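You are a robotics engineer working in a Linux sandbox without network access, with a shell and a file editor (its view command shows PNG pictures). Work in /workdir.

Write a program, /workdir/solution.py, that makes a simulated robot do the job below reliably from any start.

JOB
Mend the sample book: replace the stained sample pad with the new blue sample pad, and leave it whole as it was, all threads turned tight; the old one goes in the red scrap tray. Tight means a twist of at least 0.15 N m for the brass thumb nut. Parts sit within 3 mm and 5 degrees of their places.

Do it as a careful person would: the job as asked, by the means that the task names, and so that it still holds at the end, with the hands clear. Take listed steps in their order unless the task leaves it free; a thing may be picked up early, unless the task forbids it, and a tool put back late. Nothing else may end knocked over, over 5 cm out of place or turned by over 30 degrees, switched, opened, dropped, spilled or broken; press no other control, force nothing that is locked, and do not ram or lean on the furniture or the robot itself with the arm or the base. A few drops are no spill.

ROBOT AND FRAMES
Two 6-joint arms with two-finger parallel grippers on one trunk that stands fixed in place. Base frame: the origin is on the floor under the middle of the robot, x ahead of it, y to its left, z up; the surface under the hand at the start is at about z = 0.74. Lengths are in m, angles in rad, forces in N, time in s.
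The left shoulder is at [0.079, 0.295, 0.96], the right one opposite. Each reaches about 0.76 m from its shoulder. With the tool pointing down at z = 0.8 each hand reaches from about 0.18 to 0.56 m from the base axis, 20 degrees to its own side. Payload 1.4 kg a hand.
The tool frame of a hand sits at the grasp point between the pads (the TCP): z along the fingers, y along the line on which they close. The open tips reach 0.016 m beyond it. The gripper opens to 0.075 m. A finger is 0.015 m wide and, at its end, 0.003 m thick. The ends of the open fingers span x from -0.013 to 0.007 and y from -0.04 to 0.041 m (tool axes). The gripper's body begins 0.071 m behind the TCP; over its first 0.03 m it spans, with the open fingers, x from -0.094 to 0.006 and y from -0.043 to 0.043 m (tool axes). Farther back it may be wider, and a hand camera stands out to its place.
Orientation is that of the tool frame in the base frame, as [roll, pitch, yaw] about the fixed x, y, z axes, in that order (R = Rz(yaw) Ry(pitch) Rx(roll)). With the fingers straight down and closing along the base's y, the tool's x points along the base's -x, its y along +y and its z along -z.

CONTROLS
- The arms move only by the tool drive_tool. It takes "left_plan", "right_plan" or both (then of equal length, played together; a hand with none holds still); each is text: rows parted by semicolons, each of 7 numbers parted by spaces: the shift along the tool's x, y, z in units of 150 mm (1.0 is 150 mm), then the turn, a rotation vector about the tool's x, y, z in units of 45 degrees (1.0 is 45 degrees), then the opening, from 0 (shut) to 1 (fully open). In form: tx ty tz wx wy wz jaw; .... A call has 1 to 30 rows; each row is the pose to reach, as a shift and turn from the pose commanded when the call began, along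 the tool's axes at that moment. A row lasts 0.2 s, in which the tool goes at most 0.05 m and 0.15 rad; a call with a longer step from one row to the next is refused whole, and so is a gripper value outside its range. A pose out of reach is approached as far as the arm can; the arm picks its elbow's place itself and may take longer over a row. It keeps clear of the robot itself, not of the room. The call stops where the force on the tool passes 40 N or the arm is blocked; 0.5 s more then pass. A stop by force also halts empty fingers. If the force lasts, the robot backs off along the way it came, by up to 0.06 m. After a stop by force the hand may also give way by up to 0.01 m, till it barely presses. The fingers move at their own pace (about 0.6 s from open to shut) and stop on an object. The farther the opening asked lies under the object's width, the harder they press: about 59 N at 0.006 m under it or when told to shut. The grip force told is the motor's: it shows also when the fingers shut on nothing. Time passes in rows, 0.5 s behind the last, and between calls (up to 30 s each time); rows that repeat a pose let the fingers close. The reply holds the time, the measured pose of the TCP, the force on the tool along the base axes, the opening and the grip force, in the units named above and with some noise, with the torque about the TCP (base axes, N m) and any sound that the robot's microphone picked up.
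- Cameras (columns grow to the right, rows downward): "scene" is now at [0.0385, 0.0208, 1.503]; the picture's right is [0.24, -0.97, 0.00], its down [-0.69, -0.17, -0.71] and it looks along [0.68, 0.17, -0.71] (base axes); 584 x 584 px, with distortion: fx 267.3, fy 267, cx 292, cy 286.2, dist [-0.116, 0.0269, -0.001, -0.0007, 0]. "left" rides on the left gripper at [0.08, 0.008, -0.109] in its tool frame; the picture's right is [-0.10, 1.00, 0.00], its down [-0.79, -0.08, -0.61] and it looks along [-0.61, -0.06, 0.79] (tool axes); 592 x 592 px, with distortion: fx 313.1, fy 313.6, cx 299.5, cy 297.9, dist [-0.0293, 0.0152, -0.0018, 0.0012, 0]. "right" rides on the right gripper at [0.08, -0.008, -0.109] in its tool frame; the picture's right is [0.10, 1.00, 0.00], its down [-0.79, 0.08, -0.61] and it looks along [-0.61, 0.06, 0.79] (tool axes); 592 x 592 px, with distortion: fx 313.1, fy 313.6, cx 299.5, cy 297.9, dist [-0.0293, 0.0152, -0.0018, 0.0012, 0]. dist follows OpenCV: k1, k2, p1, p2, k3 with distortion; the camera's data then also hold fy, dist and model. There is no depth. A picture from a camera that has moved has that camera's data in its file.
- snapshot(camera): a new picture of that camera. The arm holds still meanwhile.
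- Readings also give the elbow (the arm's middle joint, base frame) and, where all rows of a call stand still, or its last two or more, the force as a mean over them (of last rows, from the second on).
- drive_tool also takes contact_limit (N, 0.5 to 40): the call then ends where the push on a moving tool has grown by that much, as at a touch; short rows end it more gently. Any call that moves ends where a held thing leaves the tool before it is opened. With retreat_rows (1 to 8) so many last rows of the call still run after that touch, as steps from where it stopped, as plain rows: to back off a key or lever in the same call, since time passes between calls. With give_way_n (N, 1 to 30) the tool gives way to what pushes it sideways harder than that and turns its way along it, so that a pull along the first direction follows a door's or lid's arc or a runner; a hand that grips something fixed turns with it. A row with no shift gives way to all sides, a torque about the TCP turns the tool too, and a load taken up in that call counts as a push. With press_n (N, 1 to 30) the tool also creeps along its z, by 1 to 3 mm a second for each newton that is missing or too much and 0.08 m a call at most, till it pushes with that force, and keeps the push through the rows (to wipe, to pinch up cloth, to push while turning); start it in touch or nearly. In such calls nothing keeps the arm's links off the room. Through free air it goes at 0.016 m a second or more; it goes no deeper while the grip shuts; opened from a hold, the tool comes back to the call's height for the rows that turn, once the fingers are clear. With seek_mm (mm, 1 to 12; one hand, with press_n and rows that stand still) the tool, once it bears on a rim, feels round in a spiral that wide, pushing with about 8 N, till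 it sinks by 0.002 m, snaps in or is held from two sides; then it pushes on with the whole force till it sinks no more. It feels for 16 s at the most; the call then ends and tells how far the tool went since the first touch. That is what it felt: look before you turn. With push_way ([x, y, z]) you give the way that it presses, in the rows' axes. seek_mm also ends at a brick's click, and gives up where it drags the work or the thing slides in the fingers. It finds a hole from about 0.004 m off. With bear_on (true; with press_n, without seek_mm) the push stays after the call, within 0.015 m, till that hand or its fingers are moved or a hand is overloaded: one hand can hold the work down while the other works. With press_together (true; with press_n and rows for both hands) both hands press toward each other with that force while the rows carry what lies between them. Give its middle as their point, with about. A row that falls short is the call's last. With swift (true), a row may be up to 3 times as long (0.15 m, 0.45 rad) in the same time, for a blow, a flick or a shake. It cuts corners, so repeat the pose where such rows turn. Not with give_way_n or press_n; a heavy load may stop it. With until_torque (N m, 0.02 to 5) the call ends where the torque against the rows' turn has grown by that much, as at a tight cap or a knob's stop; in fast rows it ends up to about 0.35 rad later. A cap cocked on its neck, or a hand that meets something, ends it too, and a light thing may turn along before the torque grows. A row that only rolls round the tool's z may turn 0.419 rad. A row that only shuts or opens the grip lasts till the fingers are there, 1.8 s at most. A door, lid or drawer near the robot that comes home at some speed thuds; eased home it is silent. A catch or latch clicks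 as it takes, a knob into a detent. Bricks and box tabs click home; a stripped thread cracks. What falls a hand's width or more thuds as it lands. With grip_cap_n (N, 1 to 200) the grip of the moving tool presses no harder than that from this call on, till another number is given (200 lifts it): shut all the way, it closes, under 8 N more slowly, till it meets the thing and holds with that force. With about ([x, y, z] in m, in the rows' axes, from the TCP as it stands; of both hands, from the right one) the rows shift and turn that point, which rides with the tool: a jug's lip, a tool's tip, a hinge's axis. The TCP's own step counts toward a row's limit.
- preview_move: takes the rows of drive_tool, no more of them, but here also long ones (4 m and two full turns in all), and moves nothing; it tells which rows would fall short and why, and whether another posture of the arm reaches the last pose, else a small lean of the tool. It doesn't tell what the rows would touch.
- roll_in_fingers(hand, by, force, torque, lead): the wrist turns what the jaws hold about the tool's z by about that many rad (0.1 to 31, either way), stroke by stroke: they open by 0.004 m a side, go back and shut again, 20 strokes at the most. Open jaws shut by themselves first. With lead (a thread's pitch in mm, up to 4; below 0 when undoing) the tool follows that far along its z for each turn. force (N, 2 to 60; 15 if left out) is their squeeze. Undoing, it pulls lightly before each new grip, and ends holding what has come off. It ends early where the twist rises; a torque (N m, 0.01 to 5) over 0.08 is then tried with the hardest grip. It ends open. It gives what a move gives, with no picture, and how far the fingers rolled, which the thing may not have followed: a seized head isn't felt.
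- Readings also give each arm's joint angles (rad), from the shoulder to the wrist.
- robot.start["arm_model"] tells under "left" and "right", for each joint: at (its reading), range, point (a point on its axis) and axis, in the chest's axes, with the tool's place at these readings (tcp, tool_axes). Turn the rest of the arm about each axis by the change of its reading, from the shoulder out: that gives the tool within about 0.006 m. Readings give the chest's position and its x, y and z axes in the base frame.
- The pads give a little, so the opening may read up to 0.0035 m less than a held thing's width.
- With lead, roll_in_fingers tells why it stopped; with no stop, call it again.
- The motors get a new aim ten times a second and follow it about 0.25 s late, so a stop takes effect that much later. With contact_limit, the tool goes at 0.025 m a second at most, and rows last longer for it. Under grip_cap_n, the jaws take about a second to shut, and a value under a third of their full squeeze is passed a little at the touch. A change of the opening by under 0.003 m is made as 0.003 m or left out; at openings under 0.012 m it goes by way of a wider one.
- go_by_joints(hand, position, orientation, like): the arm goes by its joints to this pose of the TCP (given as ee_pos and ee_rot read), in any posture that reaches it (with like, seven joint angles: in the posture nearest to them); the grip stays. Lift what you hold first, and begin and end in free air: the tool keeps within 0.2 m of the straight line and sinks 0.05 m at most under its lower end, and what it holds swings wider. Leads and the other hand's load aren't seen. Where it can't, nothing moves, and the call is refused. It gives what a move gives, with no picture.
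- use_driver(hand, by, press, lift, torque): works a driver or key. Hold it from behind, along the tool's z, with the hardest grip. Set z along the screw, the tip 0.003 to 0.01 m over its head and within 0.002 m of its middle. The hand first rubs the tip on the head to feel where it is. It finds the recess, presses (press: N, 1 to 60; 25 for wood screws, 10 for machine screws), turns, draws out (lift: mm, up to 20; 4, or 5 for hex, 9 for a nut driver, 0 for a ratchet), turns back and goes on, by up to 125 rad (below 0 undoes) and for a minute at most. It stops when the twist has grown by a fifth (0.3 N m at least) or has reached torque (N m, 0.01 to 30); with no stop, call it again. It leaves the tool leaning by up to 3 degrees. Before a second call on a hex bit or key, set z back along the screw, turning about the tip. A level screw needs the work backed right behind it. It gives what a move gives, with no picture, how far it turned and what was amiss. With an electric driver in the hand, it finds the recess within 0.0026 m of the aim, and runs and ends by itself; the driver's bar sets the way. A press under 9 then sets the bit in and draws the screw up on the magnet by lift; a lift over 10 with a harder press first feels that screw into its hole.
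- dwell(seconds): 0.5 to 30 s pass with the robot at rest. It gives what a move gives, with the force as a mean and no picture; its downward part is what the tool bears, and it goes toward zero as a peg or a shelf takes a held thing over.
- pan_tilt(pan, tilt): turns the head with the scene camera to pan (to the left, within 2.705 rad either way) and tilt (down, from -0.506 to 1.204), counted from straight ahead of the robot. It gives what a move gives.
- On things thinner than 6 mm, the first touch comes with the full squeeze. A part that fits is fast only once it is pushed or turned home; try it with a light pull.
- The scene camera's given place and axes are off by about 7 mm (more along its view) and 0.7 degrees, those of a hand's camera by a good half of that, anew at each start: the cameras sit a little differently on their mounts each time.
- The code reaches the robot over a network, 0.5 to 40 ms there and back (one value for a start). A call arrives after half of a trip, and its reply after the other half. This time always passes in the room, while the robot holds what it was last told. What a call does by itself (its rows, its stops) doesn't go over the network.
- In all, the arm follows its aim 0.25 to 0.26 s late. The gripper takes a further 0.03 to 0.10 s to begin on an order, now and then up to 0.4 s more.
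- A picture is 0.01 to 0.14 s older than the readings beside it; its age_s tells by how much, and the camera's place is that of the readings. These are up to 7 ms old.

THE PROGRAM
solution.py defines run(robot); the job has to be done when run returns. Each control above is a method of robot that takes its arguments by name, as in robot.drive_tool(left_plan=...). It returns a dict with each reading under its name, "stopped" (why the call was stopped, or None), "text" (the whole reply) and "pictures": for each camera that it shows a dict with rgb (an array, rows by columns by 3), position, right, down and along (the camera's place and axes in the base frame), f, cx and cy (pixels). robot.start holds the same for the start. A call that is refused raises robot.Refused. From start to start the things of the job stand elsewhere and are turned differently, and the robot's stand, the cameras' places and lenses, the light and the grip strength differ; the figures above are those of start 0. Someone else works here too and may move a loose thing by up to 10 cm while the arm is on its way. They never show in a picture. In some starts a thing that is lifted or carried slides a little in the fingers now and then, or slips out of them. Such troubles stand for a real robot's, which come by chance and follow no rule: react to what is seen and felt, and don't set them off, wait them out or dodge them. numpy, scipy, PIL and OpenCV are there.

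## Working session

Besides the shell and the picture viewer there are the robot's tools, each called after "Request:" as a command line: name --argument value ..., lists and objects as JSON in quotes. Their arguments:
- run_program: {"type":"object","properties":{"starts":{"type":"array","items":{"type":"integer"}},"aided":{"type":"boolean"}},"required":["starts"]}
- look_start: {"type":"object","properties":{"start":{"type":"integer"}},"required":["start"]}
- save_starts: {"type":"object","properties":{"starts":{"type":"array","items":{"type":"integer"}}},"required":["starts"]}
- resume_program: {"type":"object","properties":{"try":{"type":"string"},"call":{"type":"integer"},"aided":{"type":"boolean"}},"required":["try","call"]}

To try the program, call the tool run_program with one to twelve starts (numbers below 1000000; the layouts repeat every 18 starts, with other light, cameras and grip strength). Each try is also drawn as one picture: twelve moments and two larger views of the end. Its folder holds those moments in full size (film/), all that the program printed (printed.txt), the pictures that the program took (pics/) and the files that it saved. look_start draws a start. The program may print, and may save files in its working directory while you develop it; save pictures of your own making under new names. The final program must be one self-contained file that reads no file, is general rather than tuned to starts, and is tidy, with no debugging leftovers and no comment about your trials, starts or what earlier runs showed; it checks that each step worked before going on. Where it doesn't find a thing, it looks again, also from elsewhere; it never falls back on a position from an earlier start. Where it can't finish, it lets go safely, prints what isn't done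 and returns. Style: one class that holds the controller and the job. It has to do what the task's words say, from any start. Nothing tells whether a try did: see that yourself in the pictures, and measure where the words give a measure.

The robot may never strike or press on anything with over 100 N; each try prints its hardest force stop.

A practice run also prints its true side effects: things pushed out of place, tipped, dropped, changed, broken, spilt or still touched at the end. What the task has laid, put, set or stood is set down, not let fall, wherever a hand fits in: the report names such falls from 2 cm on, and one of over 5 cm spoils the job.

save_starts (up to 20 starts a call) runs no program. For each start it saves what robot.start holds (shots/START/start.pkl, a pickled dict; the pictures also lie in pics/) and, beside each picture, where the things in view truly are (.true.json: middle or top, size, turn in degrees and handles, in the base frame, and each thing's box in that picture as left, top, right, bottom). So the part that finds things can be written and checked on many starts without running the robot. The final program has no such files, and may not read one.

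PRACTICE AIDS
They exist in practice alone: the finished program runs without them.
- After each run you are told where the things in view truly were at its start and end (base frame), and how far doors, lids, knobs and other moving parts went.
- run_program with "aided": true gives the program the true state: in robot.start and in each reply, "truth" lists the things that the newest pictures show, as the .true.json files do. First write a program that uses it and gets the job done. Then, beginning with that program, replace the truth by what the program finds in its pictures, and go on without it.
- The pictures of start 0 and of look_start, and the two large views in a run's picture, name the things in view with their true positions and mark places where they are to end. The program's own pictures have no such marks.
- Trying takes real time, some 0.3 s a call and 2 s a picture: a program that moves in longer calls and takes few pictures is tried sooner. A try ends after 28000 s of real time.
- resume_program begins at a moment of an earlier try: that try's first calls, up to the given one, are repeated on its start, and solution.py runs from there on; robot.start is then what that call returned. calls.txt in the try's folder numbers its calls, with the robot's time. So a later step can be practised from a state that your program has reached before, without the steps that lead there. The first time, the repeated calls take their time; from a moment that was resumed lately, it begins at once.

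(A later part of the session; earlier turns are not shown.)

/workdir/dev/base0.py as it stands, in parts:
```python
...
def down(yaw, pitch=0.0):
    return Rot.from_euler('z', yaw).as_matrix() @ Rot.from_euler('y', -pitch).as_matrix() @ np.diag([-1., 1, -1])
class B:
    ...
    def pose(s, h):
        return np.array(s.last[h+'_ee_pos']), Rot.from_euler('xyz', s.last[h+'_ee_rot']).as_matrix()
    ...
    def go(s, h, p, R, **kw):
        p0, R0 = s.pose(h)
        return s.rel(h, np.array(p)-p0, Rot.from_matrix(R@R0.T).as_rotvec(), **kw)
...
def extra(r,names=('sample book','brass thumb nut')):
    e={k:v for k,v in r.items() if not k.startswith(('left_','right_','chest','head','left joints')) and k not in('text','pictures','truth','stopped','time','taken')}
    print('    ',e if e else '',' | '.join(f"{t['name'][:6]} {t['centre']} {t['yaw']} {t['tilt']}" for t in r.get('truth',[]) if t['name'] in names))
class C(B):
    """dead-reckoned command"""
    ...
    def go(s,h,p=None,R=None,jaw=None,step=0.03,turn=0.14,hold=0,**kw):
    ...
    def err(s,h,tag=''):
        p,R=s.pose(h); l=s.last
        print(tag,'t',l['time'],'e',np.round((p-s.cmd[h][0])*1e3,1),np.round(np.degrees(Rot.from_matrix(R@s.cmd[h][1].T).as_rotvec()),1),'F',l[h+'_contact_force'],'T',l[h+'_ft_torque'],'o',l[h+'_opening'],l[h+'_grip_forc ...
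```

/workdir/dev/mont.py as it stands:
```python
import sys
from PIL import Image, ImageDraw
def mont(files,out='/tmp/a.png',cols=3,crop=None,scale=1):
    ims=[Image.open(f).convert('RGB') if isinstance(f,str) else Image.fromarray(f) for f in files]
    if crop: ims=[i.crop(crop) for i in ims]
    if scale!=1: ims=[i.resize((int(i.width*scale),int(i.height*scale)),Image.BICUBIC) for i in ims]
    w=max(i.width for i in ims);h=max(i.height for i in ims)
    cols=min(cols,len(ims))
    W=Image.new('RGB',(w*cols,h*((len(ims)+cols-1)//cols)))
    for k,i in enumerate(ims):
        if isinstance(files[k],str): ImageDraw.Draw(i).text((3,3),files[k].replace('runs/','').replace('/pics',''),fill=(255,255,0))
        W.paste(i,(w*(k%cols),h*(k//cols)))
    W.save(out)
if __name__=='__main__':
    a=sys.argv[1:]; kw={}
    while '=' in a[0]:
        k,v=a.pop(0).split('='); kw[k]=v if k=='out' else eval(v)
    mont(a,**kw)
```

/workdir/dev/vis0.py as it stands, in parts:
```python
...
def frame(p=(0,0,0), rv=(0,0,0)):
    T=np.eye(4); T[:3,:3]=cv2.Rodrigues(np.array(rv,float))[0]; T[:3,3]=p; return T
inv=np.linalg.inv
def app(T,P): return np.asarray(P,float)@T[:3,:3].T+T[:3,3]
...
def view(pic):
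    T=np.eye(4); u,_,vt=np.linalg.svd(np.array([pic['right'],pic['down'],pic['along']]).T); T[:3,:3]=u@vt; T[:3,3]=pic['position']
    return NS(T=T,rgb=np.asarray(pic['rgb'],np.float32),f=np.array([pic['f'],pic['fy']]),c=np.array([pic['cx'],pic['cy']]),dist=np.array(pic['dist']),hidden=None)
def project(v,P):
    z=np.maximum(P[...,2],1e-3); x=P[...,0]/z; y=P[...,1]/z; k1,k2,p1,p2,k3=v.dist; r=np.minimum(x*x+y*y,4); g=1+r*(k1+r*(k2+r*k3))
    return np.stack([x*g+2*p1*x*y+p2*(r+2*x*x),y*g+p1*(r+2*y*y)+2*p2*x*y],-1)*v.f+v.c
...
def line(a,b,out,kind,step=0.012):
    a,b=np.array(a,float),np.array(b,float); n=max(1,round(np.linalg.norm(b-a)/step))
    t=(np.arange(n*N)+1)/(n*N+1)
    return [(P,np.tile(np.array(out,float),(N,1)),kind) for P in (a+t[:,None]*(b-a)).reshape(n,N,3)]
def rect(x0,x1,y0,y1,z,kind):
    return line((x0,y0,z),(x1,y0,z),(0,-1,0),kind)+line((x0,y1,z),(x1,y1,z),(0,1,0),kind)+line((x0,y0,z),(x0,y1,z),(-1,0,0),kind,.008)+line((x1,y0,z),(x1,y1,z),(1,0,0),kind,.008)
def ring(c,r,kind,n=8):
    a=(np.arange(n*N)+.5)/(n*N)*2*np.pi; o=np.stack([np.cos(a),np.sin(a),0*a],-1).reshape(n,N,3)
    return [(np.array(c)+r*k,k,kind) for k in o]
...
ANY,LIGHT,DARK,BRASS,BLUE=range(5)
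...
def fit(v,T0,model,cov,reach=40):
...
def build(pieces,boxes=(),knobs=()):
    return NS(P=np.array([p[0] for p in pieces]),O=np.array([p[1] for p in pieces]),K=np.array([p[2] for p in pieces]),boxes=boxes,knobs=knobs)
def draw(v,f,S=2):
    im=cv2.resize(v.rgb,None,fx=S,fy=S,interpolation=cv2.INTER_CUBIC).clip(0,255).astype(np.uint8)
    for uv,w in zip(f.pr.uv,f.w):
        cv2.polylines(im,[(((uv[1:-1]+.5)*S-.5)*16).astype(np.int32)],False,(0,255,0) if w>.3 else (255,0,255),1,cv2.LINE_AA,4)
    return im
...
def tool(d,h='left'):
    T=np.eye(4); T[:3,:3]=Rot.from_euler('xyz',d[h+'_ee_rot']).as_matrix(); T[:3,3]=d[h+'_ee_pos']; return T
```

```bash
cd /workdir; cat >> dev/vis0.py <<'EOF'
FV=np.array([[-39.05, 1.32, -21.9], [-17.8, -0.11, 1.84], [-5.57, 0.0, 16.0], [5.0, 0.0, 16.0], [5.2, 2.71, 16], [5.61, 7.29, -11.38], [5.81, 14.32, -28.75]])/1e3
def finger_model(o):
    ps=[]
    for s in(1,-1):
        W=(FV+[0,o/2,0])*[1,s,1]
        for i,n in enumerate([4,4,2,1,4,5]):
            out=(0,-s,0) if i<3 else (1,0,1) if i==3 else (0,s,0)
            ps+=line(W[i],W[i+1],out,DARK,np.linalg.norm(W[i]-W[i+1])/n)*(2 if i==3 else 1)
    return build(ps)
def hand_mask(v,X,o):
    m=np.zeros(v.rgb.shape[:2],np.uint8)
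    F=np.vstack([FV,[[.006,.023,-.056],[.006,0,-.056],[-.09,0,-.056]]])
    for P in [(F+[0,o/2,0])*[1,s,1] for s in(1,-1)]+[np.array([[x,y,z] for x in(.008,-.09) for y in(-o/2-.025,o/2+.025) for z in(-.054,-.15)])]:
        cv2.fillConvexPoly(m,cv2.convexHull(project(v,app(X,P)).astype(np.int32)),255)
    return cv2.dilate(m,np.ones((7,7),np.uint8))
def sides(eye,hx,hy,z,kind):
    ps=[]
    for s in(1,-1):
        if s*eye[0]>hx+.02: ps+=line((s*hx,-hy,z),(s*hx,hy,z),(s,0,0),kind,.01)
        if s*eye[1]>hy+.02: ps+=line((-hx,s*hy,z),(hx,s*hy,z),(0,s,0),kind,.015)
    return ps
def uprights(eye,hx,hy,z0,z1):
    return [p for a in(1,-1) for b in(1,-1) if (a*eye[0]>hx)!=(b*eye[1]>hy) for p in line((a*hx,b*hy,z0),(a*hx,b*hy,z1),(a,b,0),ANY)]
def book_model(eye,nuts=True):
    ps=rect(-.075,.075,-.029,.029,.052,ANY)+rect(-.0505,.0505,-.0235,-.001,.052,LIGHT)+sides(eye,.075,.029,0,ANY)+sides(eye,.074,.028,.02,ANY)+uprights(eye,.074,.028,.008,.044)
    for x in(-.05,.05): ps+=ring((x,.015,.066),.0115,BRASS)
    return build(ps,knobs=[((x-.0125,.0025,.052),(x+.0125,.0275,.066)) for x in(-.05,.05)])
def prior(T,X,sp,sr):
    """covariance, in the object's frame, of an error of the hand about its TCP"""
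    p=(inv(T)@X)[:3,3]; A=np.eye(6); A[:3,3:]=np.cross(np.eye(3),p)
    return A@np.diag(np.r_[sp*np.ones(3),sr*np.ones(3)]**2)@A.T
EOF
cat > dev/t5.py <<'EOF'
import sys,time; sys.path.insert(0,'dev')
from vis0 import *
from mont import mont
import glob
out={};ims=[]
for s in(0,10,17):
    d0=pickle.load(open(f'shots/{s}/start.pkl','rb')); v=view(d0['pictures']['left'])
    X=fit(v,inv(v.T)@tool(d0),finger_model(.075),np.diag([.004]*3+[.006]*3)**2,25).T
    L=[]
    for k,fn in enumerate(sorted(glob.glob(f'runs/007_start{s}/c*.pkl'))):
        d=pickle.load(open(fn,'rb')); v=view(d['pictures']['left']); v.hidden=hand_mask(v,X,.075)
        nu=[t['centre'] for t in d['truth'] if 'nut' in t['name']]
        t=[t for t in d['truth'] if t['name']=='front cover'][0]; W=frame(t['centre'][:2]+[.74],(0,0,np.radians(t['yaw'])))
        T0=X@inv(tool(d))@W; t0=time.time()
        f=fit(v,T0,book_model(inv(T0)[:3,3]),prior(T0,X,.005,.05),45)
        f=fit(v,f.T,book_model(inv(f.T)[:3,3]),prior(T0,X,.003,.03),10)
        H=W@inv(f.T)@X; R=tool(d)
        e=np.r_[(H[:3,3]-R[:3,3])*1e3,np.degrees(Rot.from_matrix(H[:3,:3]@R[:3,:3].T).as_rotvec())]
        if s==0 or k%3==0: print(s,k,f'q{f.q:.2f} n{f.n:.0f}',np.round(d['left_joint angles'][6],1),e.round(1),(R[:3,:3].T@e[:3]).round(1),(R[:3,:3].T@e[3:]).round(1),np.degrees(np.sqrt(np.diag(inv(f.H))[3])).round(2),round(time.time()-t0,2))
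        L.append((np.array(d['left_joint angles']),R,H,f.H,f.T,W))
        if k%11==s%4: ims.append(draw(v,f)[100:800,200:1000])
    out[s]=(X,L,d0['arm_model']['left'])
pickle.dump(out,open('/tmp/kin.pkl','wb')); mont(ims[::2][:4],cols=2,scale=.8)
EOF
python3 dev/t5.py
```

```text
0 0 q0.61 n51 -1.7 [ 3.7  1.1  0.2 -0.2  1.2 -5.3] [ 2.8  2.7 -0.1] [ 1.  -0.8  5.3] 0.25 0.08
0 1 q0.67 n56 -1.8 [ 3.  -0.1  0.8 -1.4 -0.5 -5.1] [ 1.1  2.6 -1.2] [ 0.4 -1.   5.2] 0.22 0.08
0 2 q0.64 n54 -1.7 [ 3.4  0.6 -0.1 -0.4  1.2 -5.2] [2.2 2.6 0.1] [ 0.9 -0.9  5.2] 0.25 0.08
0 3 q0.65 n53 -1.0 [ 4.8  2.9  0.5  0.   2.1 -5.4] [ 2.1  5.2 -0.5] [2.1 0.4 5.4] 0.11 0.08
0 4 q0.60 n56 -1.1 [ 4.   1.  -1.1  0.4  1.4 -5.8] [0.6 4.1 0.9] [2.9 0.7 5.1] 0.11 0.09
0 5 q0.65 n55 -1.0 [ 5.3  3.1  0.8 -0.1  2.1 -5.4] [ 2.1  5.7 -0.8] [2.1 0.3 5.4] 0.1 0.1
0 6 q0.74 n59 -0.4 [ 1.8  3.3  1.3  0.3  2.3 -5.7] [ 0.7  3.7 -1.3] [1.3 1.9 5.7] 0.11 0.08
0 7 q0.65 n62 -0.4 [ 0.4  2.8 -1.1  1.6  1.4 -5.6] [1.7 2.4 0.6] [1.3 2.1 5.5] 0.1 0.08
0 8 q0.73 n59 -0.4 [ 3.3  4.5  1.4  0.   2.  -5.3] [ 0.4  5.6 -1.4] [1.3 1.5 5.3] 0.11 0.07
0 9 q0.54 n39 0.3 [-1.6  2.8  1.1  0.6  1.4 -5.4] [ 1.6  2.8 -1.1] [-0.6  1.4  5.4] 0.18 0.07
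0 10 q0.59 n54 0.3 [-2.6  4.4 -0.3  1.9  1.9 -5.3] [ 2.5  4.4 -0.4] [-0.3  1.9  5.6] 0.15 0.09
0 11 q0.54 n44 0.3 [-0.6  2.7  1.3  0.7  1.  -5.3] [ 0.6  2.7 -1.3] [-0.7  1.   5.3] 0.17 0.07
0 12 q0.65 n55 0.9 [-4.4  1.5  1.7 -0.3  1.2 -5.6] [ 2.5  4.  -1.6] [-0.5  1.   5.6] 0.28 0.08
0 13 q0.67 n56 1.0 [-4.9  3.6 -0.2  0.9  2.6 -5.2] [ 1.5  5.9 -0.2] [-0.7  1.4  5.7] 0.24 0.07
0 14 q0.65 n47 0.9 [-3.9  1.3  1.8  0.1  1.4 -5.5] [ 2.1  3.5 -1.8] [-0.9  1.   5.5] 0.33 0.06
0 15 q0.66 n41 1.6 [-4.8 -2.1  1.1 -0.1  1.6 -5.5] [ 3.   4.4 -1. ] [-1.5  0.3  5.5] 0.38 0.07
0 16 q0.55 n50 1.7 [-4.1  0.4  1.1 -0.2  2.5 -5. ] [ 0.1  4.1 -1.2] [-0.9  0.7  5.5] 0.13 0.08
0 17 q0.70 n42 1.6 [-4.2 -1.9  0.4  0.8  1.8 -5.5] [ 2.6  3.8 -0.4] [-1.9 -0.6  5.5] 0.43 0.07
0 18 q0.66 n56 1.3 [-4.6  0.4  1.9 -0.2  1.  -5.4] [ 1.9  4.2 -1.9] [-0.8  0.7  5.4] 0.27 0.07
0 19 q0.63 n56 1.4 [-4.4  1.9  1.   0.4  3.  -4.9] [ 0.3  4.8 -1.1] [-1.2  1.1  5.6] 0.25 0.08
0 20 q0.66 n59 1.3 [-4.9  0.1  1.3  0.6  1.7 -5.5] [ 2.4  4.3 -1.3] [-1.8  0.3  5.5] 0.28 0.07
0 21 q0.54 n50 0.6 [-2.1  3.2  1.7 -0.1  0.7 -5.4] [ 0.9  3.7 -1.7] [-0.2  0.7  5.4] 0.16 0.07
0 22 q0.58 n60 0.6 [-4.3  4.4 -0.8  1.4  1.8 -5.3] [ 2.7  5.6 -0. ] [-0.3  1.2  5.6] 0.15 0.08
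0 23 q0.59 n54 0.6 [-2.1  4.1  1.6 -0.   0.9 -5.4] [ 0.6  4.6 -1.6] [-0.2  0.8  5.4] 0.17 0.08
0 24 q0.68 n56 -0.0 [ 0.3  5.1  1.   0.5  1.6 -5. ] [ 1.4  4.9 -1. ] [0.1 1.7 5. ] 0.11 0.07
0 25 q0.61 n56 -0.0 [-1.   4.4 -1.1  2.4  1.3 -5. ] [2.6 3.8 0.3] [-0.3  2.   5.3] 0.12 0.08
0 26 q0.66 n55 -0.0 [ 1.1  2.5  1.9  0.6  1.4 -5.4] [-0.1  2.7 -1.9] [-0.   1.6  5.4] 0.12 0.08
0 27 q0.73 n54 -0.7 [ 3.7  4.4  0.4  0.4  2.4 -5.4] [ 1.9  5.4 -0.4] [1.9 1.6 5.4] 0.11 0.07
0 28 q0.67 n64 -0.7 [ 2.3  2.5 -1.   1.2  1.2 -5.5] [1.2 3.2 0.6] [2.  1.7 5.2] 0.11 0.08
0 29 q0.71 n61 -0.7 [ 4.1  3.6  0.8  0.1  2.1 -5.4] [ 1.   5.4 -0.9] [1.8 1.2 5.4] 0.1 0.08
0 30 q0.61 n50 -1.4 [ 4.4  1.8  0.4  0.1  1.6 -5.1] [ 2.5  4.  -0.4] [ 1.6 -0.1  5.1] 0.12 0.07
0 31 q0.62 n65 -1.5 [ 3.6 -0.5  0.3  0.   0.2 -5.2] [ 0.   3.7 -0.4] [1.7 0.1 5. ] 0.11 0.09
0 32 q0.68 n41 -1.3 [ 3.6  2.9 -0.1 -1.   1.  -5.2] [3.5 3.  0.1] [ 0.8 -1.2  5.2] 0.43 0.07
10 0 q0.68 n51 -1.7 [ 0.1  1.8  2.  -0.4 -0.4  1.5] [ 1.6 -0.8 -2. ] [-0.5 -0.1 -1.5] 0.27 0.07
10 3 q0.62 n46 -1.0 [-3.   1.2  1.9 -0.4 -2.2  1.1] [ 1.7 -2.7 -1.9] [-2.1 -0.8 -1.1] 0.34 0.07
10 6 q0.66 n52 -0.4 [-1.3 -0.7  0.9 -0.6 -0.9  0.9] [ 0.6 -1.4 -0.9] [-0.2 -1.1 -0.9] 0.11 0.07
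10 9 q0.65 n50 0.3 [-1.7 -2.   0.8  0.5 -1.   1.3] [ 1.7 -2.  -0.8] [-0.5 -1.  -1.3] 0.12 0.07
10 12 q0.57 n44 0.9 [-1.1 -3.   0.7  1.  -1.3  1.4] [ 2.8 -1.6 -0.7] [ 0.1 -1.6 -1.4] 0.17 0.07
10 15 q0.64 n46 1.6 [-0.  -2.1  2.8 -0.  -0.9  1.1] [ 2.  -0.3 -2.8] [ 0.9 -0.1 -1.1] 0.3 0.07
10 18 q0.61 n45 1.3 [-1.1 -2.   1.3  0.4 -2.2  1.1] [ 2.3 -0.  -1.3] [ 1.7 -1.5 -1.1] 0.33 0.07
10 21 q0.59 n47 0.6 [-0.3 -0.7  0.5  0.5 -1.   1.5] [ 0.5 -0.5 -0.5] [-0.1 -1.1 -1.5] 0.13 0.07
10 24 q0.69 n59 -0.0 [-1.4  0.4  1.6 -0.2 -1.1  1.3] [ 1.4 -0.1 -1.6] [-0.2 -1.1 -1.3] 0.11 0.08
10 27 q0.59 n47 -0.7 [-1.6  0.9  1.6 -0.2 -1.3  1.5] [ 1.6 -0.9 -1.6] [-1.  -0.8 -1.5] 0.13 0.07
10 30 q0.64 n54 -1.4 [-2.1  0.8  2.2  0.2 -1.6  1.4] [ 0.5 -2.2 -2.2] [-1.5  0.5 -1.4] 0.25 0.08
17 0 q0.65 n51 -1.7 [ 0.4  9.  -1.1  1.2  2.8  1.3] [ 8.  -4.1  1. ] [ 3.  -0.4 -1.3] 0.12 0.07
17 3 q0.60 n44 -1.0 [-0.1  8.4  0.5  0.8  2.3  1.4] [ 8.3  1.4 -0.5] [ 2.1  1.2 -1.4] 0.27 0.07
17 6 q0.60 n44 -0.4 [-1.5  5.1  1.6  0.6  2.6  1.2] [ 4.4  3.  -1.6] [ 1.2  2.4 -1.2] 0.13 0.07
17 9 q0.70 n51 0.3 [-0.2  2.8  0.9  1.   2.8  1.3] [ 0.2  2.8 -0.9] [-1.   2.8 -1.3] 0.11 0.07
17 12 q0.63 n50 0.9 [-0.1  2.6  0.5  0.3  2.7  1.1] [-1.6  2.1 -0.5] [-2.   1.9 -1. ] 0.12 0.07
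17 15 q0.63 n46 1.6 [-0.2  1.2 -0.6  0.7  1.9  1.2] [-1.2  0.4  0.6] [-2.  -0.3 -1.2] 0.29 0.07
17 18 q0.64 n51 1.3 [-0.3  1.9  0.8  0.3  1.8  1.1] [-1.5  1.2 -0.8] [-1.7  0.6 -1.1] 0.15 0.08
17 21 q0.65 n53 0.6 [0.6 4.4 1.3 0.3 2.6 1.6] [-2.1  3.9 -1.3] [-1.2  2.3 -1.6] 0.11 0.07
17 24 q0.69 n56 -0.0 [-0.1  4.4  1.7  1.6  2.5  1.7] [ 1.6  4.1 -1.7] [-0.6  2.9 -1.7] 0.1 0.08
17 27 q0.63 n40 -0.7 [-1.8  8.  -0.2  0.2  1.1  1.4] [7.8 2.5 0.2] [ 0.9  0.7 -1.4] 0.4 0.06
17 30 q0.62 n56 -1.4 [-0.1  7.7 -1.2  0.6  2.8  1.3] [ 7.6 -1.4  1.2] [ 2.9  0.1 -1.3] 0.26 0.08
```

View /tmp/a.png

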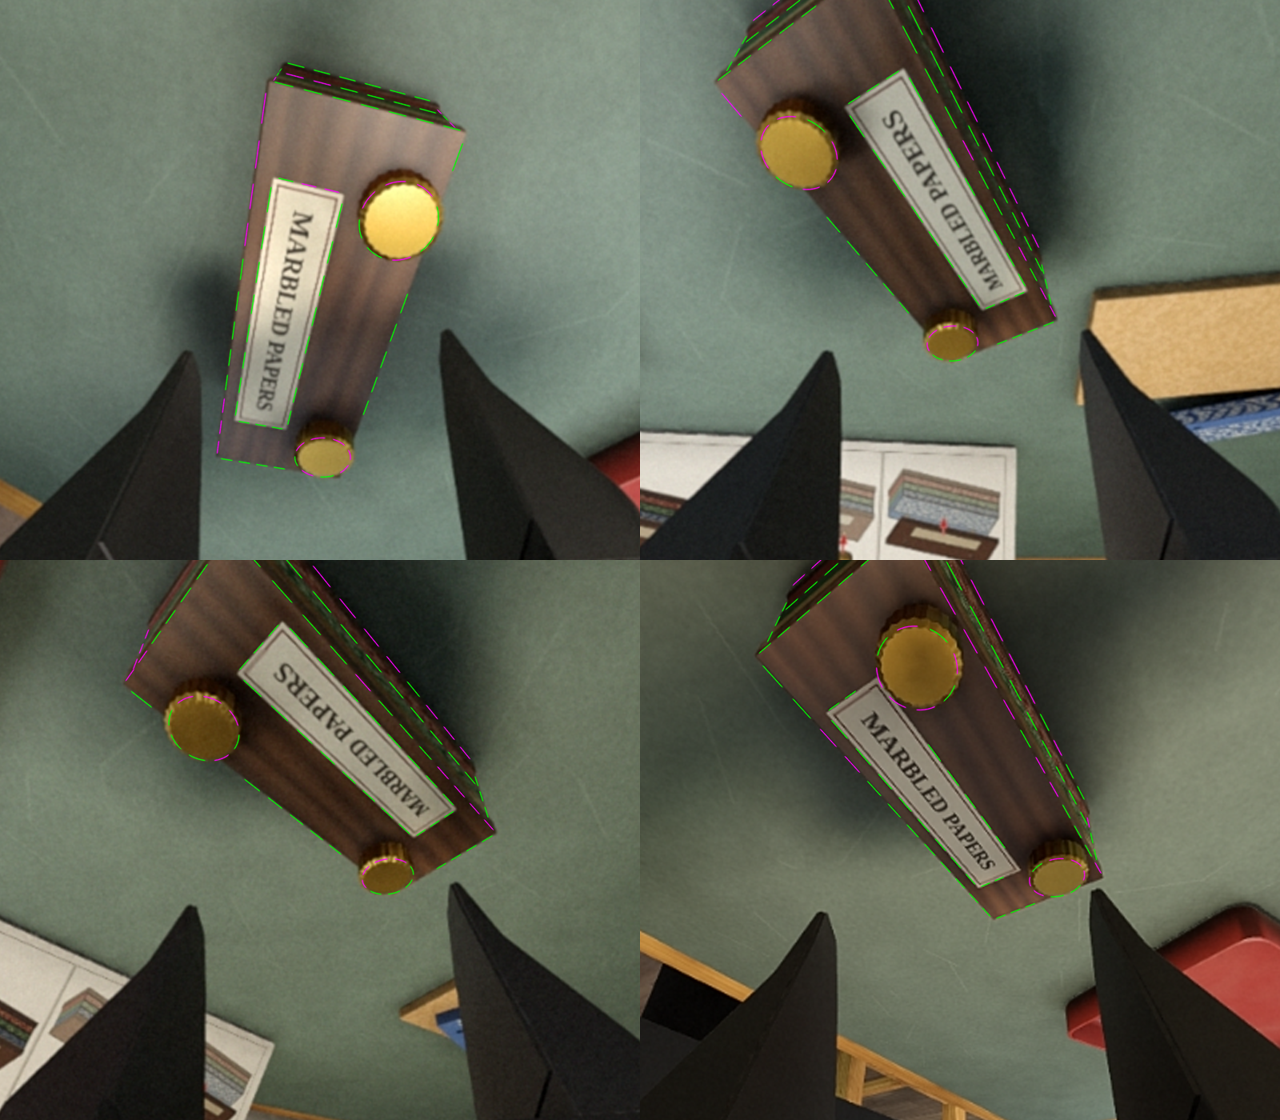

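```bash
cd /workdir; cat > dev/t6.py <<'EOF'
import sys,time; sys.path.insert(0,'dev')
from vis0 import *
import glob
names='hx hy lx ly0 ly1 lz nr nz bz rz ux uy ny nx'.split()
p=np.array([75,29,50.5,-23.5,-1,52,11.5,66,0,20,74,28,15,50.])
def bm(eye,p):
    hx,hy,lx,ly0,ly1,lz,nr,nz,bz,rz,ux,uy,ny,nx=p/1e3
    ps=rect(-hx,hx,-hy,hy,.052,ANY)+rect(-lx,lx,ly0,ly1,lz,LIGHT)+sides(eye,.075,.029,bz,ANY)+sides(eye,.074,.028,rz,ANY)+[(P*[ux/.074,uy/.028,1],O,k) for P,O,k in uprights(eye,.074,.028,.008,.044)]
    for x in(-nx,nx): ps+=[q for q in ring((x,ny,nz),nr,BRASS,12) if q[1].mean(0)[:2]@(eye[:2]-[np.sign(x)*.05,.015])<0]
    return build(ps,knobs=[((x-.0125,.0025,.052),(x+.0125,.0275,.066)) for x in(-.05,.05)])
K=pickle.load(open('/tmp/kin.pkl','rb')); D=[]
for s,(X,L,am) in K.items():
    for l,fn in zip(L,sorted(glob.glob(f'runs/007_start{s}/c*.pkl'))):
        v=view(pickle.load(open(fn,'rb'))['pictures']['left']); v.hidden=hand_mask(v,X,.075); D.append([v,l[4],X,s,l])
p0=p.copy(); sig=np.array([.003,.3]+[1]*10+[.01,.01])
for it in range(4):
    A=np.diag(1/sig**2); b=(p0-p)/sig**2; qs=[]
    for d in D:
        v,T,X=d[:3]; eye=inv(T)[:3,3]; m=bm(eye,p); f=fit(v,T,m,prior(T,X,.002,.02),8); d[1]=f.T; qs.append(f.q); d[5:]=[f.H]
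        G=np.stack([((project(v,app(f.T,bm(eye,p+e*.01).P[f.pr.keep]))-project(v,app(f.T,m.P[f.pr.keep])))*f.pr.n).sum(-1).mean(1)/.01 for e in np.eye(len(p))],1)
        w=np.sqrt(f.w)/.4; J=f.pr.J*w[:,None]; G=G*w[:,None]; G-=J@np.linalg.lstsq(J,G,rcond=None)[0]; A+=G.T@G; b+=G.T@(f.e*w)
    p=p+np.linalg.solve(A,b); print(np.mean(qs).round(3),dict(zip(names,p.round(2).tolist())))
def jac(am,q):
    T=frame((0,0,.96)); ax=[];pt=[]
    for i in(0,1,3,4,5,6):
        a=np.array(am['axis'][i]);c=np.array(am['point'][i]); ax.append(T[:3,:3]@a); pt.append(app(T,c))
        T=T@frame(c,a*(q[i]-am['at'][i]))@frame(-c)
    p=app(T,am['tcp']); return np.array([np.r_[np.cross(a,p-c),a] for a,c in zip(ax,pt)]).T,p
for s,(X,L,am) in K.items():
    As=[];bs=[];Q=[];fk=[]
    for d in D:
        if d[3]!=s: continue
        q,R,_,_,_,W=d[4]; H=W@inv(d[1])@X; J,pp=jac(am,q); fk.append(pp-R[:3,3])
        e=np.r_[H[:3,3]-R[:3,3],Rot.from_matrix(H[:3,:3]@R[:3,:3].T).as_rotvec()]
        As.append(np.c_[J,np.kron(np.eye(2),R[:3,:3]),np.eye(6)]); bs.append(e); Q.append(q)
    As=np.array(As);bs=np.array(bs); w=1/np.array([.001]*3+[.005]*3); sg=np.r_[[.05]*6,[.001]*3,[.005]*3,[.001]*3,.001,.001,.005]
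    x=np.linalg.lstsq(np.vstack([(As*w[:,None]).reshape(-1,18),np.diag(1/sg)]),np.r_[(bs*w).ravel(),np.zeros(18)],rcond=None)[0]
    u=np.array([1e3]*3+[57.3]*3); r=bs-As@x
    print(s,'fk',np.abs(fk).max().round(4),'dq',np.degrees(x[:6]).round(2),'tool',(x[6:12]*u).round(2),'base',(x[12:]*u).round(2),'\n  res',(r*u).std(0).round(2))
    dq=np.degrees([np.linalg.solve(a[:,:6],k) for a,k in zip(As,r)]); sgn=np.sign(np.diff(np.array(Q)[:,[0,1,3,4,5,6]],axis=0))
    print('  joint res',dq.std(0).round(2),'corr with direction',(dq[1:]*sgn).mean(0).round(2))
    if s==0: print((r*u)[:,:3].T.round(1)); print(np.diff(np.array(Q)[:,0]).round(3))
EOF
python3 dev/t6.py
```

```text
Traceback (most recent call last):
  File "/workdir/dev/t6.py", line 20, in <module>
    G=np.stack([((project(v,app(f.T,bm(eye,p+e*.01).P[f.pr.keep]))-project(v,app(f.T,m.P[f.pr.keep])))*f.pr.n).sum(-1).mean(1)/.01 for e in np.eye(len(p))],1)
                                    ~~~~~~~~~~~~~~~~~^^^^^^^^^^^
IndexError: boolean index did not match indexed array along axis 0; size of axis is 92 but size of corresponding boolean axis is 90
```

```bash
cd /workdir; sed -i 's/n=max(1,round(np.linalg.norm(b-a)\/step))/n=max(1,int(np.linalg.norm(b-a)\/step+.3))/' dev/vis0.py; python3 dev/t6.py
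```

```text
0.664 {'hx': 75.0, 'hy': 28.96, 'lx': 50.35, 'ly0': -23.36, 'ly1': -1.02, 'lz': 52.34, 'nr': 11.46, 'nz': 66.08, 'bz': 0.9, 'rz': 20.56, 'ux': 73.98, 'uy': 28.02, 'ny': 15.02, 'nx': 50.0}
0.726 {'hx': 75.0, 'hy': 28.93, 'lx': 50.32, 'ly0': -23.31, 'ly1': -1.01, 'lz': 52.43, 'nr': 11.42, 'nz': 66.15, 'bz': 1.29, 'rz': 20.81, 'ux': 73.96, 'uy': 28.03, 'ny': 15.02, 'nx': 50.0}
0.735 {'hx': 75.0, 'hy': 28.92, 'lx': 50.31, 'ly0': -23.29, 'ly1': -1.0, 'lz': 52.46, 'nr': 11.39, 'nz': 66.2, 'bz': 1.41, 'rz': 20.89, 'ux': 73.95, 'uy': 28.03, 'ny': 15.02, 'nx': 50.0}
0.736 {'hx': 75.0, 'hy': 28.91, 'lx': 50.3, 'ly0': -23.29, 'ly1': -1.0, 'lz': 52.47, 'nr': 11.37, 'nz': 66.21, 'bz': 1.43, 'rz': 20.9, 'ux': 73.95, 'uy': 28.03, 'ny': 15.02, 'nx': 50.0}
0 fk 0.0008 dq [-0.12  0.28 -0.54  1.57 -0.41 -5.26] tool [ 1.06  0.09 -0.31  0.17  0.18  0.05] base [ 3.77 -0.93 -0.03  0.03  0.03 -0.19] 
  res [0.87 0.84 0.45 0.39 0.3  0.14]
  joint res [0.21 0.41 0.67 0.55 0.37 0.17] corr with direction [-0.1  -0.01  0.11  0.03 -0.06 -0.03]
[[ 0.1  0.  -0.3  1.  -0.8  1.3  0.2 -1.2  1.7  0.2 -1.1  1.4 -0.4 -1.   0.  -0.8  0.2 -0.4 -0.3 -0.1 -1.1  1.1 -1.1  1.5  0.8 -0.7  1.5  0.7 -0.8  1.2  0.6  0.2  0.1]
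 [ 1.5  0.4  1.1  0.5 -0.8  0.5 -1.  -1.1  0.1 -1.5  0.1 -1.3 -1.   0.7 -0.9 -0.6  0.8  0.1 -0.2  0.7  0.1 -0.5  0.3 -0.1  0.7  0.8 -1.6  0.8 -0.5 -0.   0.8 -1.1  1.3]
 [-0.1  0.1 -0.4  0.1 -0.4  0.3  0.1 -0.9  0.2 -0.1 -0.1  0.3  0.2 -0.4  0.4  0.6  0.1  0.9  0.7  0.4  0.5  0.2 -0.6  0.4 -0.3 -0.6  0.6 -0.5 -1.   0.1 -0.2 -0.2 -0.1]]
[-0.114  0.095  0.014 -0.1    0.098 -0.054 -0.03   0.035 -0.037  0.034 -0.044 -0.037  0.102 -0.114 -0.017  0.108 -0.096  0.002  0.12  -0.105  0.006  0.057 -0.043  0.041  0.011 -0.025  0.067 -0.079
  0.075  0.014 -0.101  0.117]
10 fk 0.0008 dq [ 0.22 -1.4   1.72 -1.82  0.38  1.34] tool [ 1.14  0.03 -0.42 -0.14  0.15 -0.01] base [-0.94  0.08  0.16  0.01  0.01  0.1 ] 
  res [0.43 0.56 0.57 0.22 0.3  0.15]
  joint res [0.16 0.31 0.44 0.43 0.25 0.18] corr with direction [-0.06 -0.06 -0.1  -0.12 -0.07  0.04]
17 fk 0.0007 dq [-0.83  0.89 -1.33  2.8  -0.34  0.6 ] tool [ 1.7  -0.51 -0.27 -0.04  0.11  0.03] base [ 4.72 -1.2  -0.32  0.02  0.03 -0.18] 
  res [1.1  0.99 0.63 0.2  0.28 0.18]
  joint res [0.18 0.35 0.61 0.48 0.23 0.17] corr with direction [-0.12  0.08  0.27  0.09  0.   -0.04]
```

```bash
cd /workdir; cat dev/base0.py > solution.py; cat >> solution.py <<'EOF'
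import sys
def run(robot):
    sys.stdout=open('log.txt','w',buffering=1)
    b = C(robot)
    c=np.array([0.38,0.3,0.82])
    b.go('left',c,down(1.0)); b.err('left','arrive')
    for i in range(3): b.go('left'); b.err('left','again')
    b.last=robot.dwell(seconds=2); b.err('left','dwell')
    b.go('left',hold=10); b.err('left','hold10')
    for ax in range(3):
        o=[]
        for k in list(range(1,9))+list(range(7,-9,-1))+list(range(-7,1)):
            b.go('left',c+np.eye(3)[ax]*k*.0005); o.append(np.r_[k*.5,(b.pose('left')[0]-c)*1e3])
        print(np.array(o).T.round(1))
    for st in (.03,.005,.001):
        b.go('left',c+[0,0,.03]); b.err('left','up')
        b.go('left',c,step=st+1e-6); b.err('left',f'down {st}')
    c[2]=.77; b.go('left',c,jaw=0); b.err('left')
    for k in range(14):
        b.go('left',c-[0,0,.008+.002*k]); b.err('left',f'z {b.cmd["left"][0][2]:.3f}')
        if b.last['stopped']: break
    for i in range(2): b.go('left',hold=5); b.err('left','again')
    b.go('left',c); b.err('left','up')
    b.go('left',c-[0,0,.025],step=.002,contact_limit=4); b.err('left','contact'); print(b.last['text'][:300])
    b.go('left',c); b.err('left','up')
    b.go('left',c-[0,0,.02]); b.err('left','up')
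    b.go('left',hold=10,press_n=5); b.err('left','press'); extra(b.last)
    b.go('left'); b.err('left','after')
    b.go('left',c); b.err('left','up')
EOF
```

```text
(no output)
```

Request:
run_program --starts '[0]'

```text
start 0: the program ran to its end; ended at 111 s after 132 calls; force stops 0; side effects: none; picture: runs/008_start0/film.png
truly, at the start (base frame, m): sample book middle [0.473, 0.164, 0.77], turned -143.0 degrees; red sample pad middle [0.473, 0.164, 0.754], turned -143.0 degrees; green sample pad middle [0.473, 0.164, 0.766], turned -143.0 degrees; blue sample pad middle [0.632, 0.442, 0.752], turned 113.0 degrees; front cover middle [0.473, 0.164, 0.788], turned -143.0 degrees; brass thumb nut middle [0.522, 0.182, 0.799], turned -143.0 degrees; brass thumb nut middle [0.443, 0.121, 0.799], turned -143.0 degrees; stained sample pad middle [0.473, 0.164, 0.778], turned -143.0 degrees; scrap tray top [0.559, -0.14, 0.744], turned -87.0 degrees; red scrap tray middle [0.559, -0.14, 0.755], turned -87.0 degrees; spare pad board middle [0.559, 0.378, 0.746], turned -76.0 degrees
truly, at the end (base frame, m): sample book middle [0.473, 0.164, 0.77], turned -143.0 degrees; red sample pad middle [0.473, 0.164, 0.754], turned -143.0 degrees; green sample pad middle [0.473, 0.164, 0.766], turned -143.0 degrees; blue sample pad middle [0.632, 0.442, 0.752], turned 113.0 degrees; front cover middle [0.473, 0.164, 0.788], turned -143.0 degrees; brass thumb nut middle [0.522, 0.182, 0.799], turned -143.0 degrees; brass thumb nut middle [0.443, 0.121, 0.799], turned -143.0 degrees; stained sample pad middle [0.473, 0.164, 0.778], turned -143.0 degrees; scrap tray top [0.559, -0.14, 0.744], turned -87.0 degrees; spare pad board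 middle [0.559, 0.378, 0.746], turned -76.0 degrees; red scrap tray middle [0.559, -0.14, 0.755], turned -87.0 degrees
```

```bash
cd /workdir; cat runs/008_start0/log.txt
```

```text
arrive t 2.4 e [1.2 1.1 0.8] [ 0.1 -0.  -0.1] F [-6.5, -1.0, 1.3] T [-0.06, -0.09, 0.08] o 0.075 0.1 
again t 3.0 e [1.6 0.8 0.9] [-0.  -0.2 -0.1] F [0.3, -0.6, 0.3] T [0.03, -0.01, 0.02] o 0.075 0.0 
again t 3.8 e [1.6 0.8 0.9] [-0.  -0.2 -0.1] F [-0.7, -0.2, 0.9] T [0.02, 0.0, 0.0] o 0.075 0.1 
again t 4.5 e [1.6 0.8 0.9] [-0.  -0.2 -0.1] F [-0.9, -0.8, 1.5] T [-0.01, 0.03, -0.05] o 0.075 0.0 
dwell t 7.0 e [1.6 0.8 0.8] [-0.  -0.2 -0.1] F [-0.2, -1.0, 0.7] T [0.0, 0.0, 0.01] o 0.075 0.0 
hold10 t 9.7 e [1.5 0.8 0.8] [-0.  -0.2 -0.1] F [-0.6, 0.0, 0.6] T [-0.03, -0.03, -0.01] o 0.075 0.0 
[[ 0.5  1.   1.5  2.   2.5  3.   3.5  4.   3.5  3.   2.5  2.   1.5  1.   0.5  0.  -0.5 -1.  -1.5 -2.  -2.5 -3.  -3.5 -4.  -3.5 -3.  -2.5 -2.  -1.5 -1.  -0.5  0. ]
 [ 1.4  1.2  1.4  1.4  1.8  2.9  4.5  4.5  4.4  4.5  4.3  4.1  2.7  1.6 -1.  -1.1 -1.  -1.  -1.  -1.9 -1.9 -3.1 -4.  -4.1 -4.1 -4.1 -4.2 -4.  -3.  -2.9 -2.9 -0.8]
 [ 0.6  1.2  0.8  0.8  0.4  0.7  0.3  0.4  0.5  0.5  0.4  1.   0.7  0.2  0.5  0.5  0.4  0.4  0.4  0.2  0.2 -0.6  0.6 -0.8 -0.4 -0.4 -0.4  0.4  0.2  0.4  0.4  0.4]
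 [ 0.8  0.4  0.4  0.4  0.2  0.4 -0.3 -0.2 -0.1 -0.2 -0.4 -0.1 -1.1 -1.2 -1.9 -2.  -1.5 -1.5 -1.5 -0.8 -0.8  0.  -0.4 -0.5 -0.6 -0.6 -0.5 -0.1  0.  -0.1  0.   0.6]]
[[ 0.5  1.   1.5  2.   2.5  3.   3.5  4.   3.5  3.   2.5  2.   1.5  1.   0.5  0.  -0.5 -1.  -1.5 -2.  -2.5 -3.  -3.5 -4.  -3.5 -3.  -2.5 -2.  -1.5 -1.  -0.5  0. ]
 [-0.8 -0.8 -0.3 -0.2 -0.1 -0.3 -0.4 -0.5 -0.3 -0.3 -0.8 -0.3 -0.2 -0.3 -0.2  0.3  0.2  0.4  0.3  0.3  0.4  0.3  0.6  0.5  0.4  0.4  0.3  0.3  0.2  0.   0.3  0. ]
 [ 0.4  0.8  0.6  1.7  1.6  1.6  3.1  3.5  3.3  2.9  2.9  2.7  1.7  1.   0.   0.  -0.2 -1.2 -1.2 -1.2 -1.3 -1.3 -2.7 -2.7 -2.4 -2.4 -2.4 -2.4 -1.5 -1.1 -0.4 -0.7]
 [ 0.6  0.8  0.9  0.6  0.7  0.8  0.9  1.   0.8  0.9  0.8  0.9  1.   0.9  1.   0.2  0.5  0.2  0.4  0.3  0.4  0.3  0.   0.1  0.2  0.1  0.1  0.1  0.3  0.2  0.2  0. ]]
[[ 0.5  1.   1.5  2.   2.5  3.   3.5  4.   3.5  3.   2.5  2.   1.5  1.   0.5  0.  -0.5 -1.  -1.5 -2.  -2.5 -3.  -3.5 -4.  -3.5 -3.  -2.5 -2.  -1.5 -1.  -0.5  0. ]
 [ 0.  -0.1 -1.1 -0.6 -0.5 -1.2 -1.2 -1.4 -1.2 -1.2 -0.9 -0.9 -0.7 -0.6 -0.6 -0.4 -0.5 -0.5  0.1 -0.2  0.2  0.2 -0.5  0.5  0.5  0.   0.  -0.5 -0.1 -0.1 -0.1 -0.7]
 [-0.7 -1.1 -0.1 -0.3 -0.7 -1.1 -1.  -0.5 -0.6 -0.6 -0.5 -0.6  0.  -0.2 -0.2  0.3 -0.2 -0.2 -0.2 -0.4 -0.3 -0.5 -0.2 -0.3 -0.3 -0.5 -0.5  0.4  0.1 -0.1 -0.1  0. ]
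 [ 0.   0.3  0.7  0.4  0.5  0.7  0.6  0.8  0.8  0.9  0.8  0.7  0.8  0.9  0.9 -0.1  0.2  0.1  0.  -0.5 -0.5 -0.7 -1.8 -2.  -2.  -2.1 -2.2 -1.9 -2.  -1.9 -1.9 -1.6]]
up t 78.3 e [-1.6 -1.3 -1.5] [-0.   0.5 -0.1] F [-0.4, 0.3, -3.5] T [0.01, -0.08, -0.04] o 0.075 0.1 
down 0.03 t 79.0 e [ 1.1 -0.9  4.4] [-0.  -0.2 -0.1] F [1.1, 0.7, 2.8] T [0.0, 0.07, -0.01] o 0.075 0.1 
up t 79.9 e [-1.5 -1.4 -2.1] [-0.1  0.4  0. ] F [-2.1, 1.1, -2.1] T [0.02, -0.06, -0.04] o 0.075 0.1 
down 0.005 t 81.6 e [0.9 0.6 3. ] [ 0.  -0.1  0.2] F [0.1, -0.9, 3.8] T [-0.03, 0.13, 0.04] o 0.075 0.1 
up t 82.5 e [-1.3 -1.  -2.8] [-0.1  0.4  0.1] F [-0.1, 0.5, -2.6] T [-0.02, -0.11, 0.03] o 0.075 0.1 
down 0.001 t 89.0 e [0.  0.1 2.1] [0. 0. 0.] F [-0.3, -1.1, 1.0] T [-0.01, 0.05, -0.02] o 0.075 0.0 
 t 90.4 e [ 1.5  1.7 -0.5] [-0.  -0.1  0.2] F [-0.1, -0.9, 1.4] T [0.01, 0.02, -0.01] o 0.0 42.5 
z 0.762 t 91.1 e [1.2 0.6 0.7] [ 0.  -0.1 -0. ] F [-0.6, 0.1, 0.8] T [0.0, 0.06, 0.01] o 0.0 42.9 
z 0.760 t 91.8 e [1.8 0.9 0.5] [-0.  -0.2  0.1] F [0.1, -0.5, 1.0] T [-0.05, 0.07, 0.0] o 0.0 43.0 
z 0.758 t 92.5 e [1.  0.9 0.8] [-0.  -0.2  0. ] F [0.0, -0.2, 2.0] T [0.0, 0.04, -0.02] o 0.0 42.2 
z 0.756 t 93.3 e [1.2 0.9 1.1] [-0.1 -0.2  0.1] F [0.1, -0.8, 0.4] T [-0.01, 0.01, 0.0] o 0.0 42.9 
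z 0.754 t 94.0 e [1.1 0.8 0.9] [ 0.  -0.1  0. ] F [0.4, 0.0, 2.3] T [-0.02, 0.11, 0.03] o 0.0 42.7 
z 0.752 t 94.7 e [1.1 0.8 3. ] [ 0.  -0.1  0. ] F [-0.2, -0.9, 3.2] T [0.02, -0.03, 0.03] o 0.0 42.7 
z 0.750 t 95.4 e [1.  0.2 4.9] [ 0.  -0.1  0. ] F [-0.6, 0.6, 3.3] T [0.07, -0.05, -0.03] o 0.0 42.5 
z 0.748 t 96.1 e [1.  0.6 6.8] [-0.  -0.2  0. ] F [-1.1, -0.2, 3.8] T [0.08, -0.05, 0.03] o 0.0 42.6 
z 0.746 t 96.8 e [1.1 0.  8.4] [-0.  -0.2 -0.1] F [-4.2, 0.2, 7.3] T [0.09, 0.0, -0.04] o 0.0 42.7 
z 0.744 t 97.5 e [ 1.1  1.2 10.4] [-0.1 -0.2  0.1] F [-1.2, 0.3, 8.6] T [0.08, 0.12, 0.05] o 0.0 42.6 
z 0.742 t 98.2 e [ 1.1  0.7 12.5] [-0.  -0.2  0. ] F [-0.1, 0.8, 8.6] T [0.12, 0.05, 0.02] o 0.0 43.1 
z 0.740 t 98.9 e [ 1.1  0.8 14.2] [-0.  -0.2  0. ] F [-2.3, 0.4, 10.4] T [0.16, -0.01, 0.02] o 0.0 42.4 
z 0.738 t 99.6 e [ 1.1  1.2 16. ] [-0.  -0.2  0.1] F [-1.2, 0.9, 12.9] T [0.18, 0.12, 0.02] o 0.0 42.5 
z 0.736 t 100.3 e [ 0.9  0.5 17.7] [-0.  -0.2  0. ] F [-3.0, 0.5, 13.0] T [0.21, 0.1, 0.04] o 0.0 43.1 
again t 102.0 e [ 0.9  0.7 17.9] [-0.  -0.2  0. ] F [-2.1, 0.0, 12.6] T [0.16, 0.02, 0.04] o 0.0 42.6 
again t 103.7 e [ 0.9  0.7 17.9] [-0.1 -0.2  0. ] F [-2.1, 0.3, 12.5] T [0.2, -0.02, 0.04] o 0.0 42.4 
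up t 104.6 e [-4.4 -0.1 -1.8] [-0.2  0.8 -0. ] F [2.7, 1.1, -4.5] T [0.02, -0.09, -0.04] o 0.0 43.2 
contact t 105.8 e [-2.9  0.4 22.7] [-0.1  0.4 -0. ] F [-2.0, -0.6, -0.2] T [-0.02, 0.02, -0.02] o 0.0 43.2 stopped in row 3 (left hand): the force on the tool changed by as much as was asked; the commanded pose now lies on the row's line, as far along as the tool got
time: 105.8
left_ee_pos: [0.3771, 0.3004, 0.7677]
left_ee_rot: [3.136, -0.005, -2.142]
left_contact_force: [-2.0, -0.6, -0.2]
left_ft_torque: [-0.02, 0.02, -0.02]
left_opening: 0.0
left_grip_force: 43.2
left_joint angles: [-0.11, 0.571, 0.0, 2.004, 0.574, 1.569, 0.89]
left_elbow: [0.222, 0.3179, 1.1
up t 106.5 e [-2.4  0.7 20. ] [-0.   0.3  0.1] F [-2.9, -0.1, -2.2] T [0.04, -0.11, 0.03] o 0.0 43.0 
up t 107.2 e [ 0.7  0.5 25.9] [-0.1 -0.4  0. ] F [-0.8, -0.6, 0.2] T [-0.01, 0.03, -0.01] o 0.0 42.4 
press t 109.9 e [0.2 0.2 4.6] [-0.1 -0.3 -0. ] F [-1.2, 0.2, 4.9] T [0.1, -0.08, 0.01] o 0.0 42.2 
      
after t 110.6 e [0.2 0.2 4.6] [-0.1 -0.3 -0. ] F [-1.3, 0.0, 6.0] T [0.12, -0.02, -0.02] o 0.0 42.4 
up t 111.3 e [-4.1 -0.3 -7.6] [-0.1  0.5  0. ] F [1.9, 1.0, -2.3] T [0.02, 0.0, -0.04] o 0.0 42.5 
```

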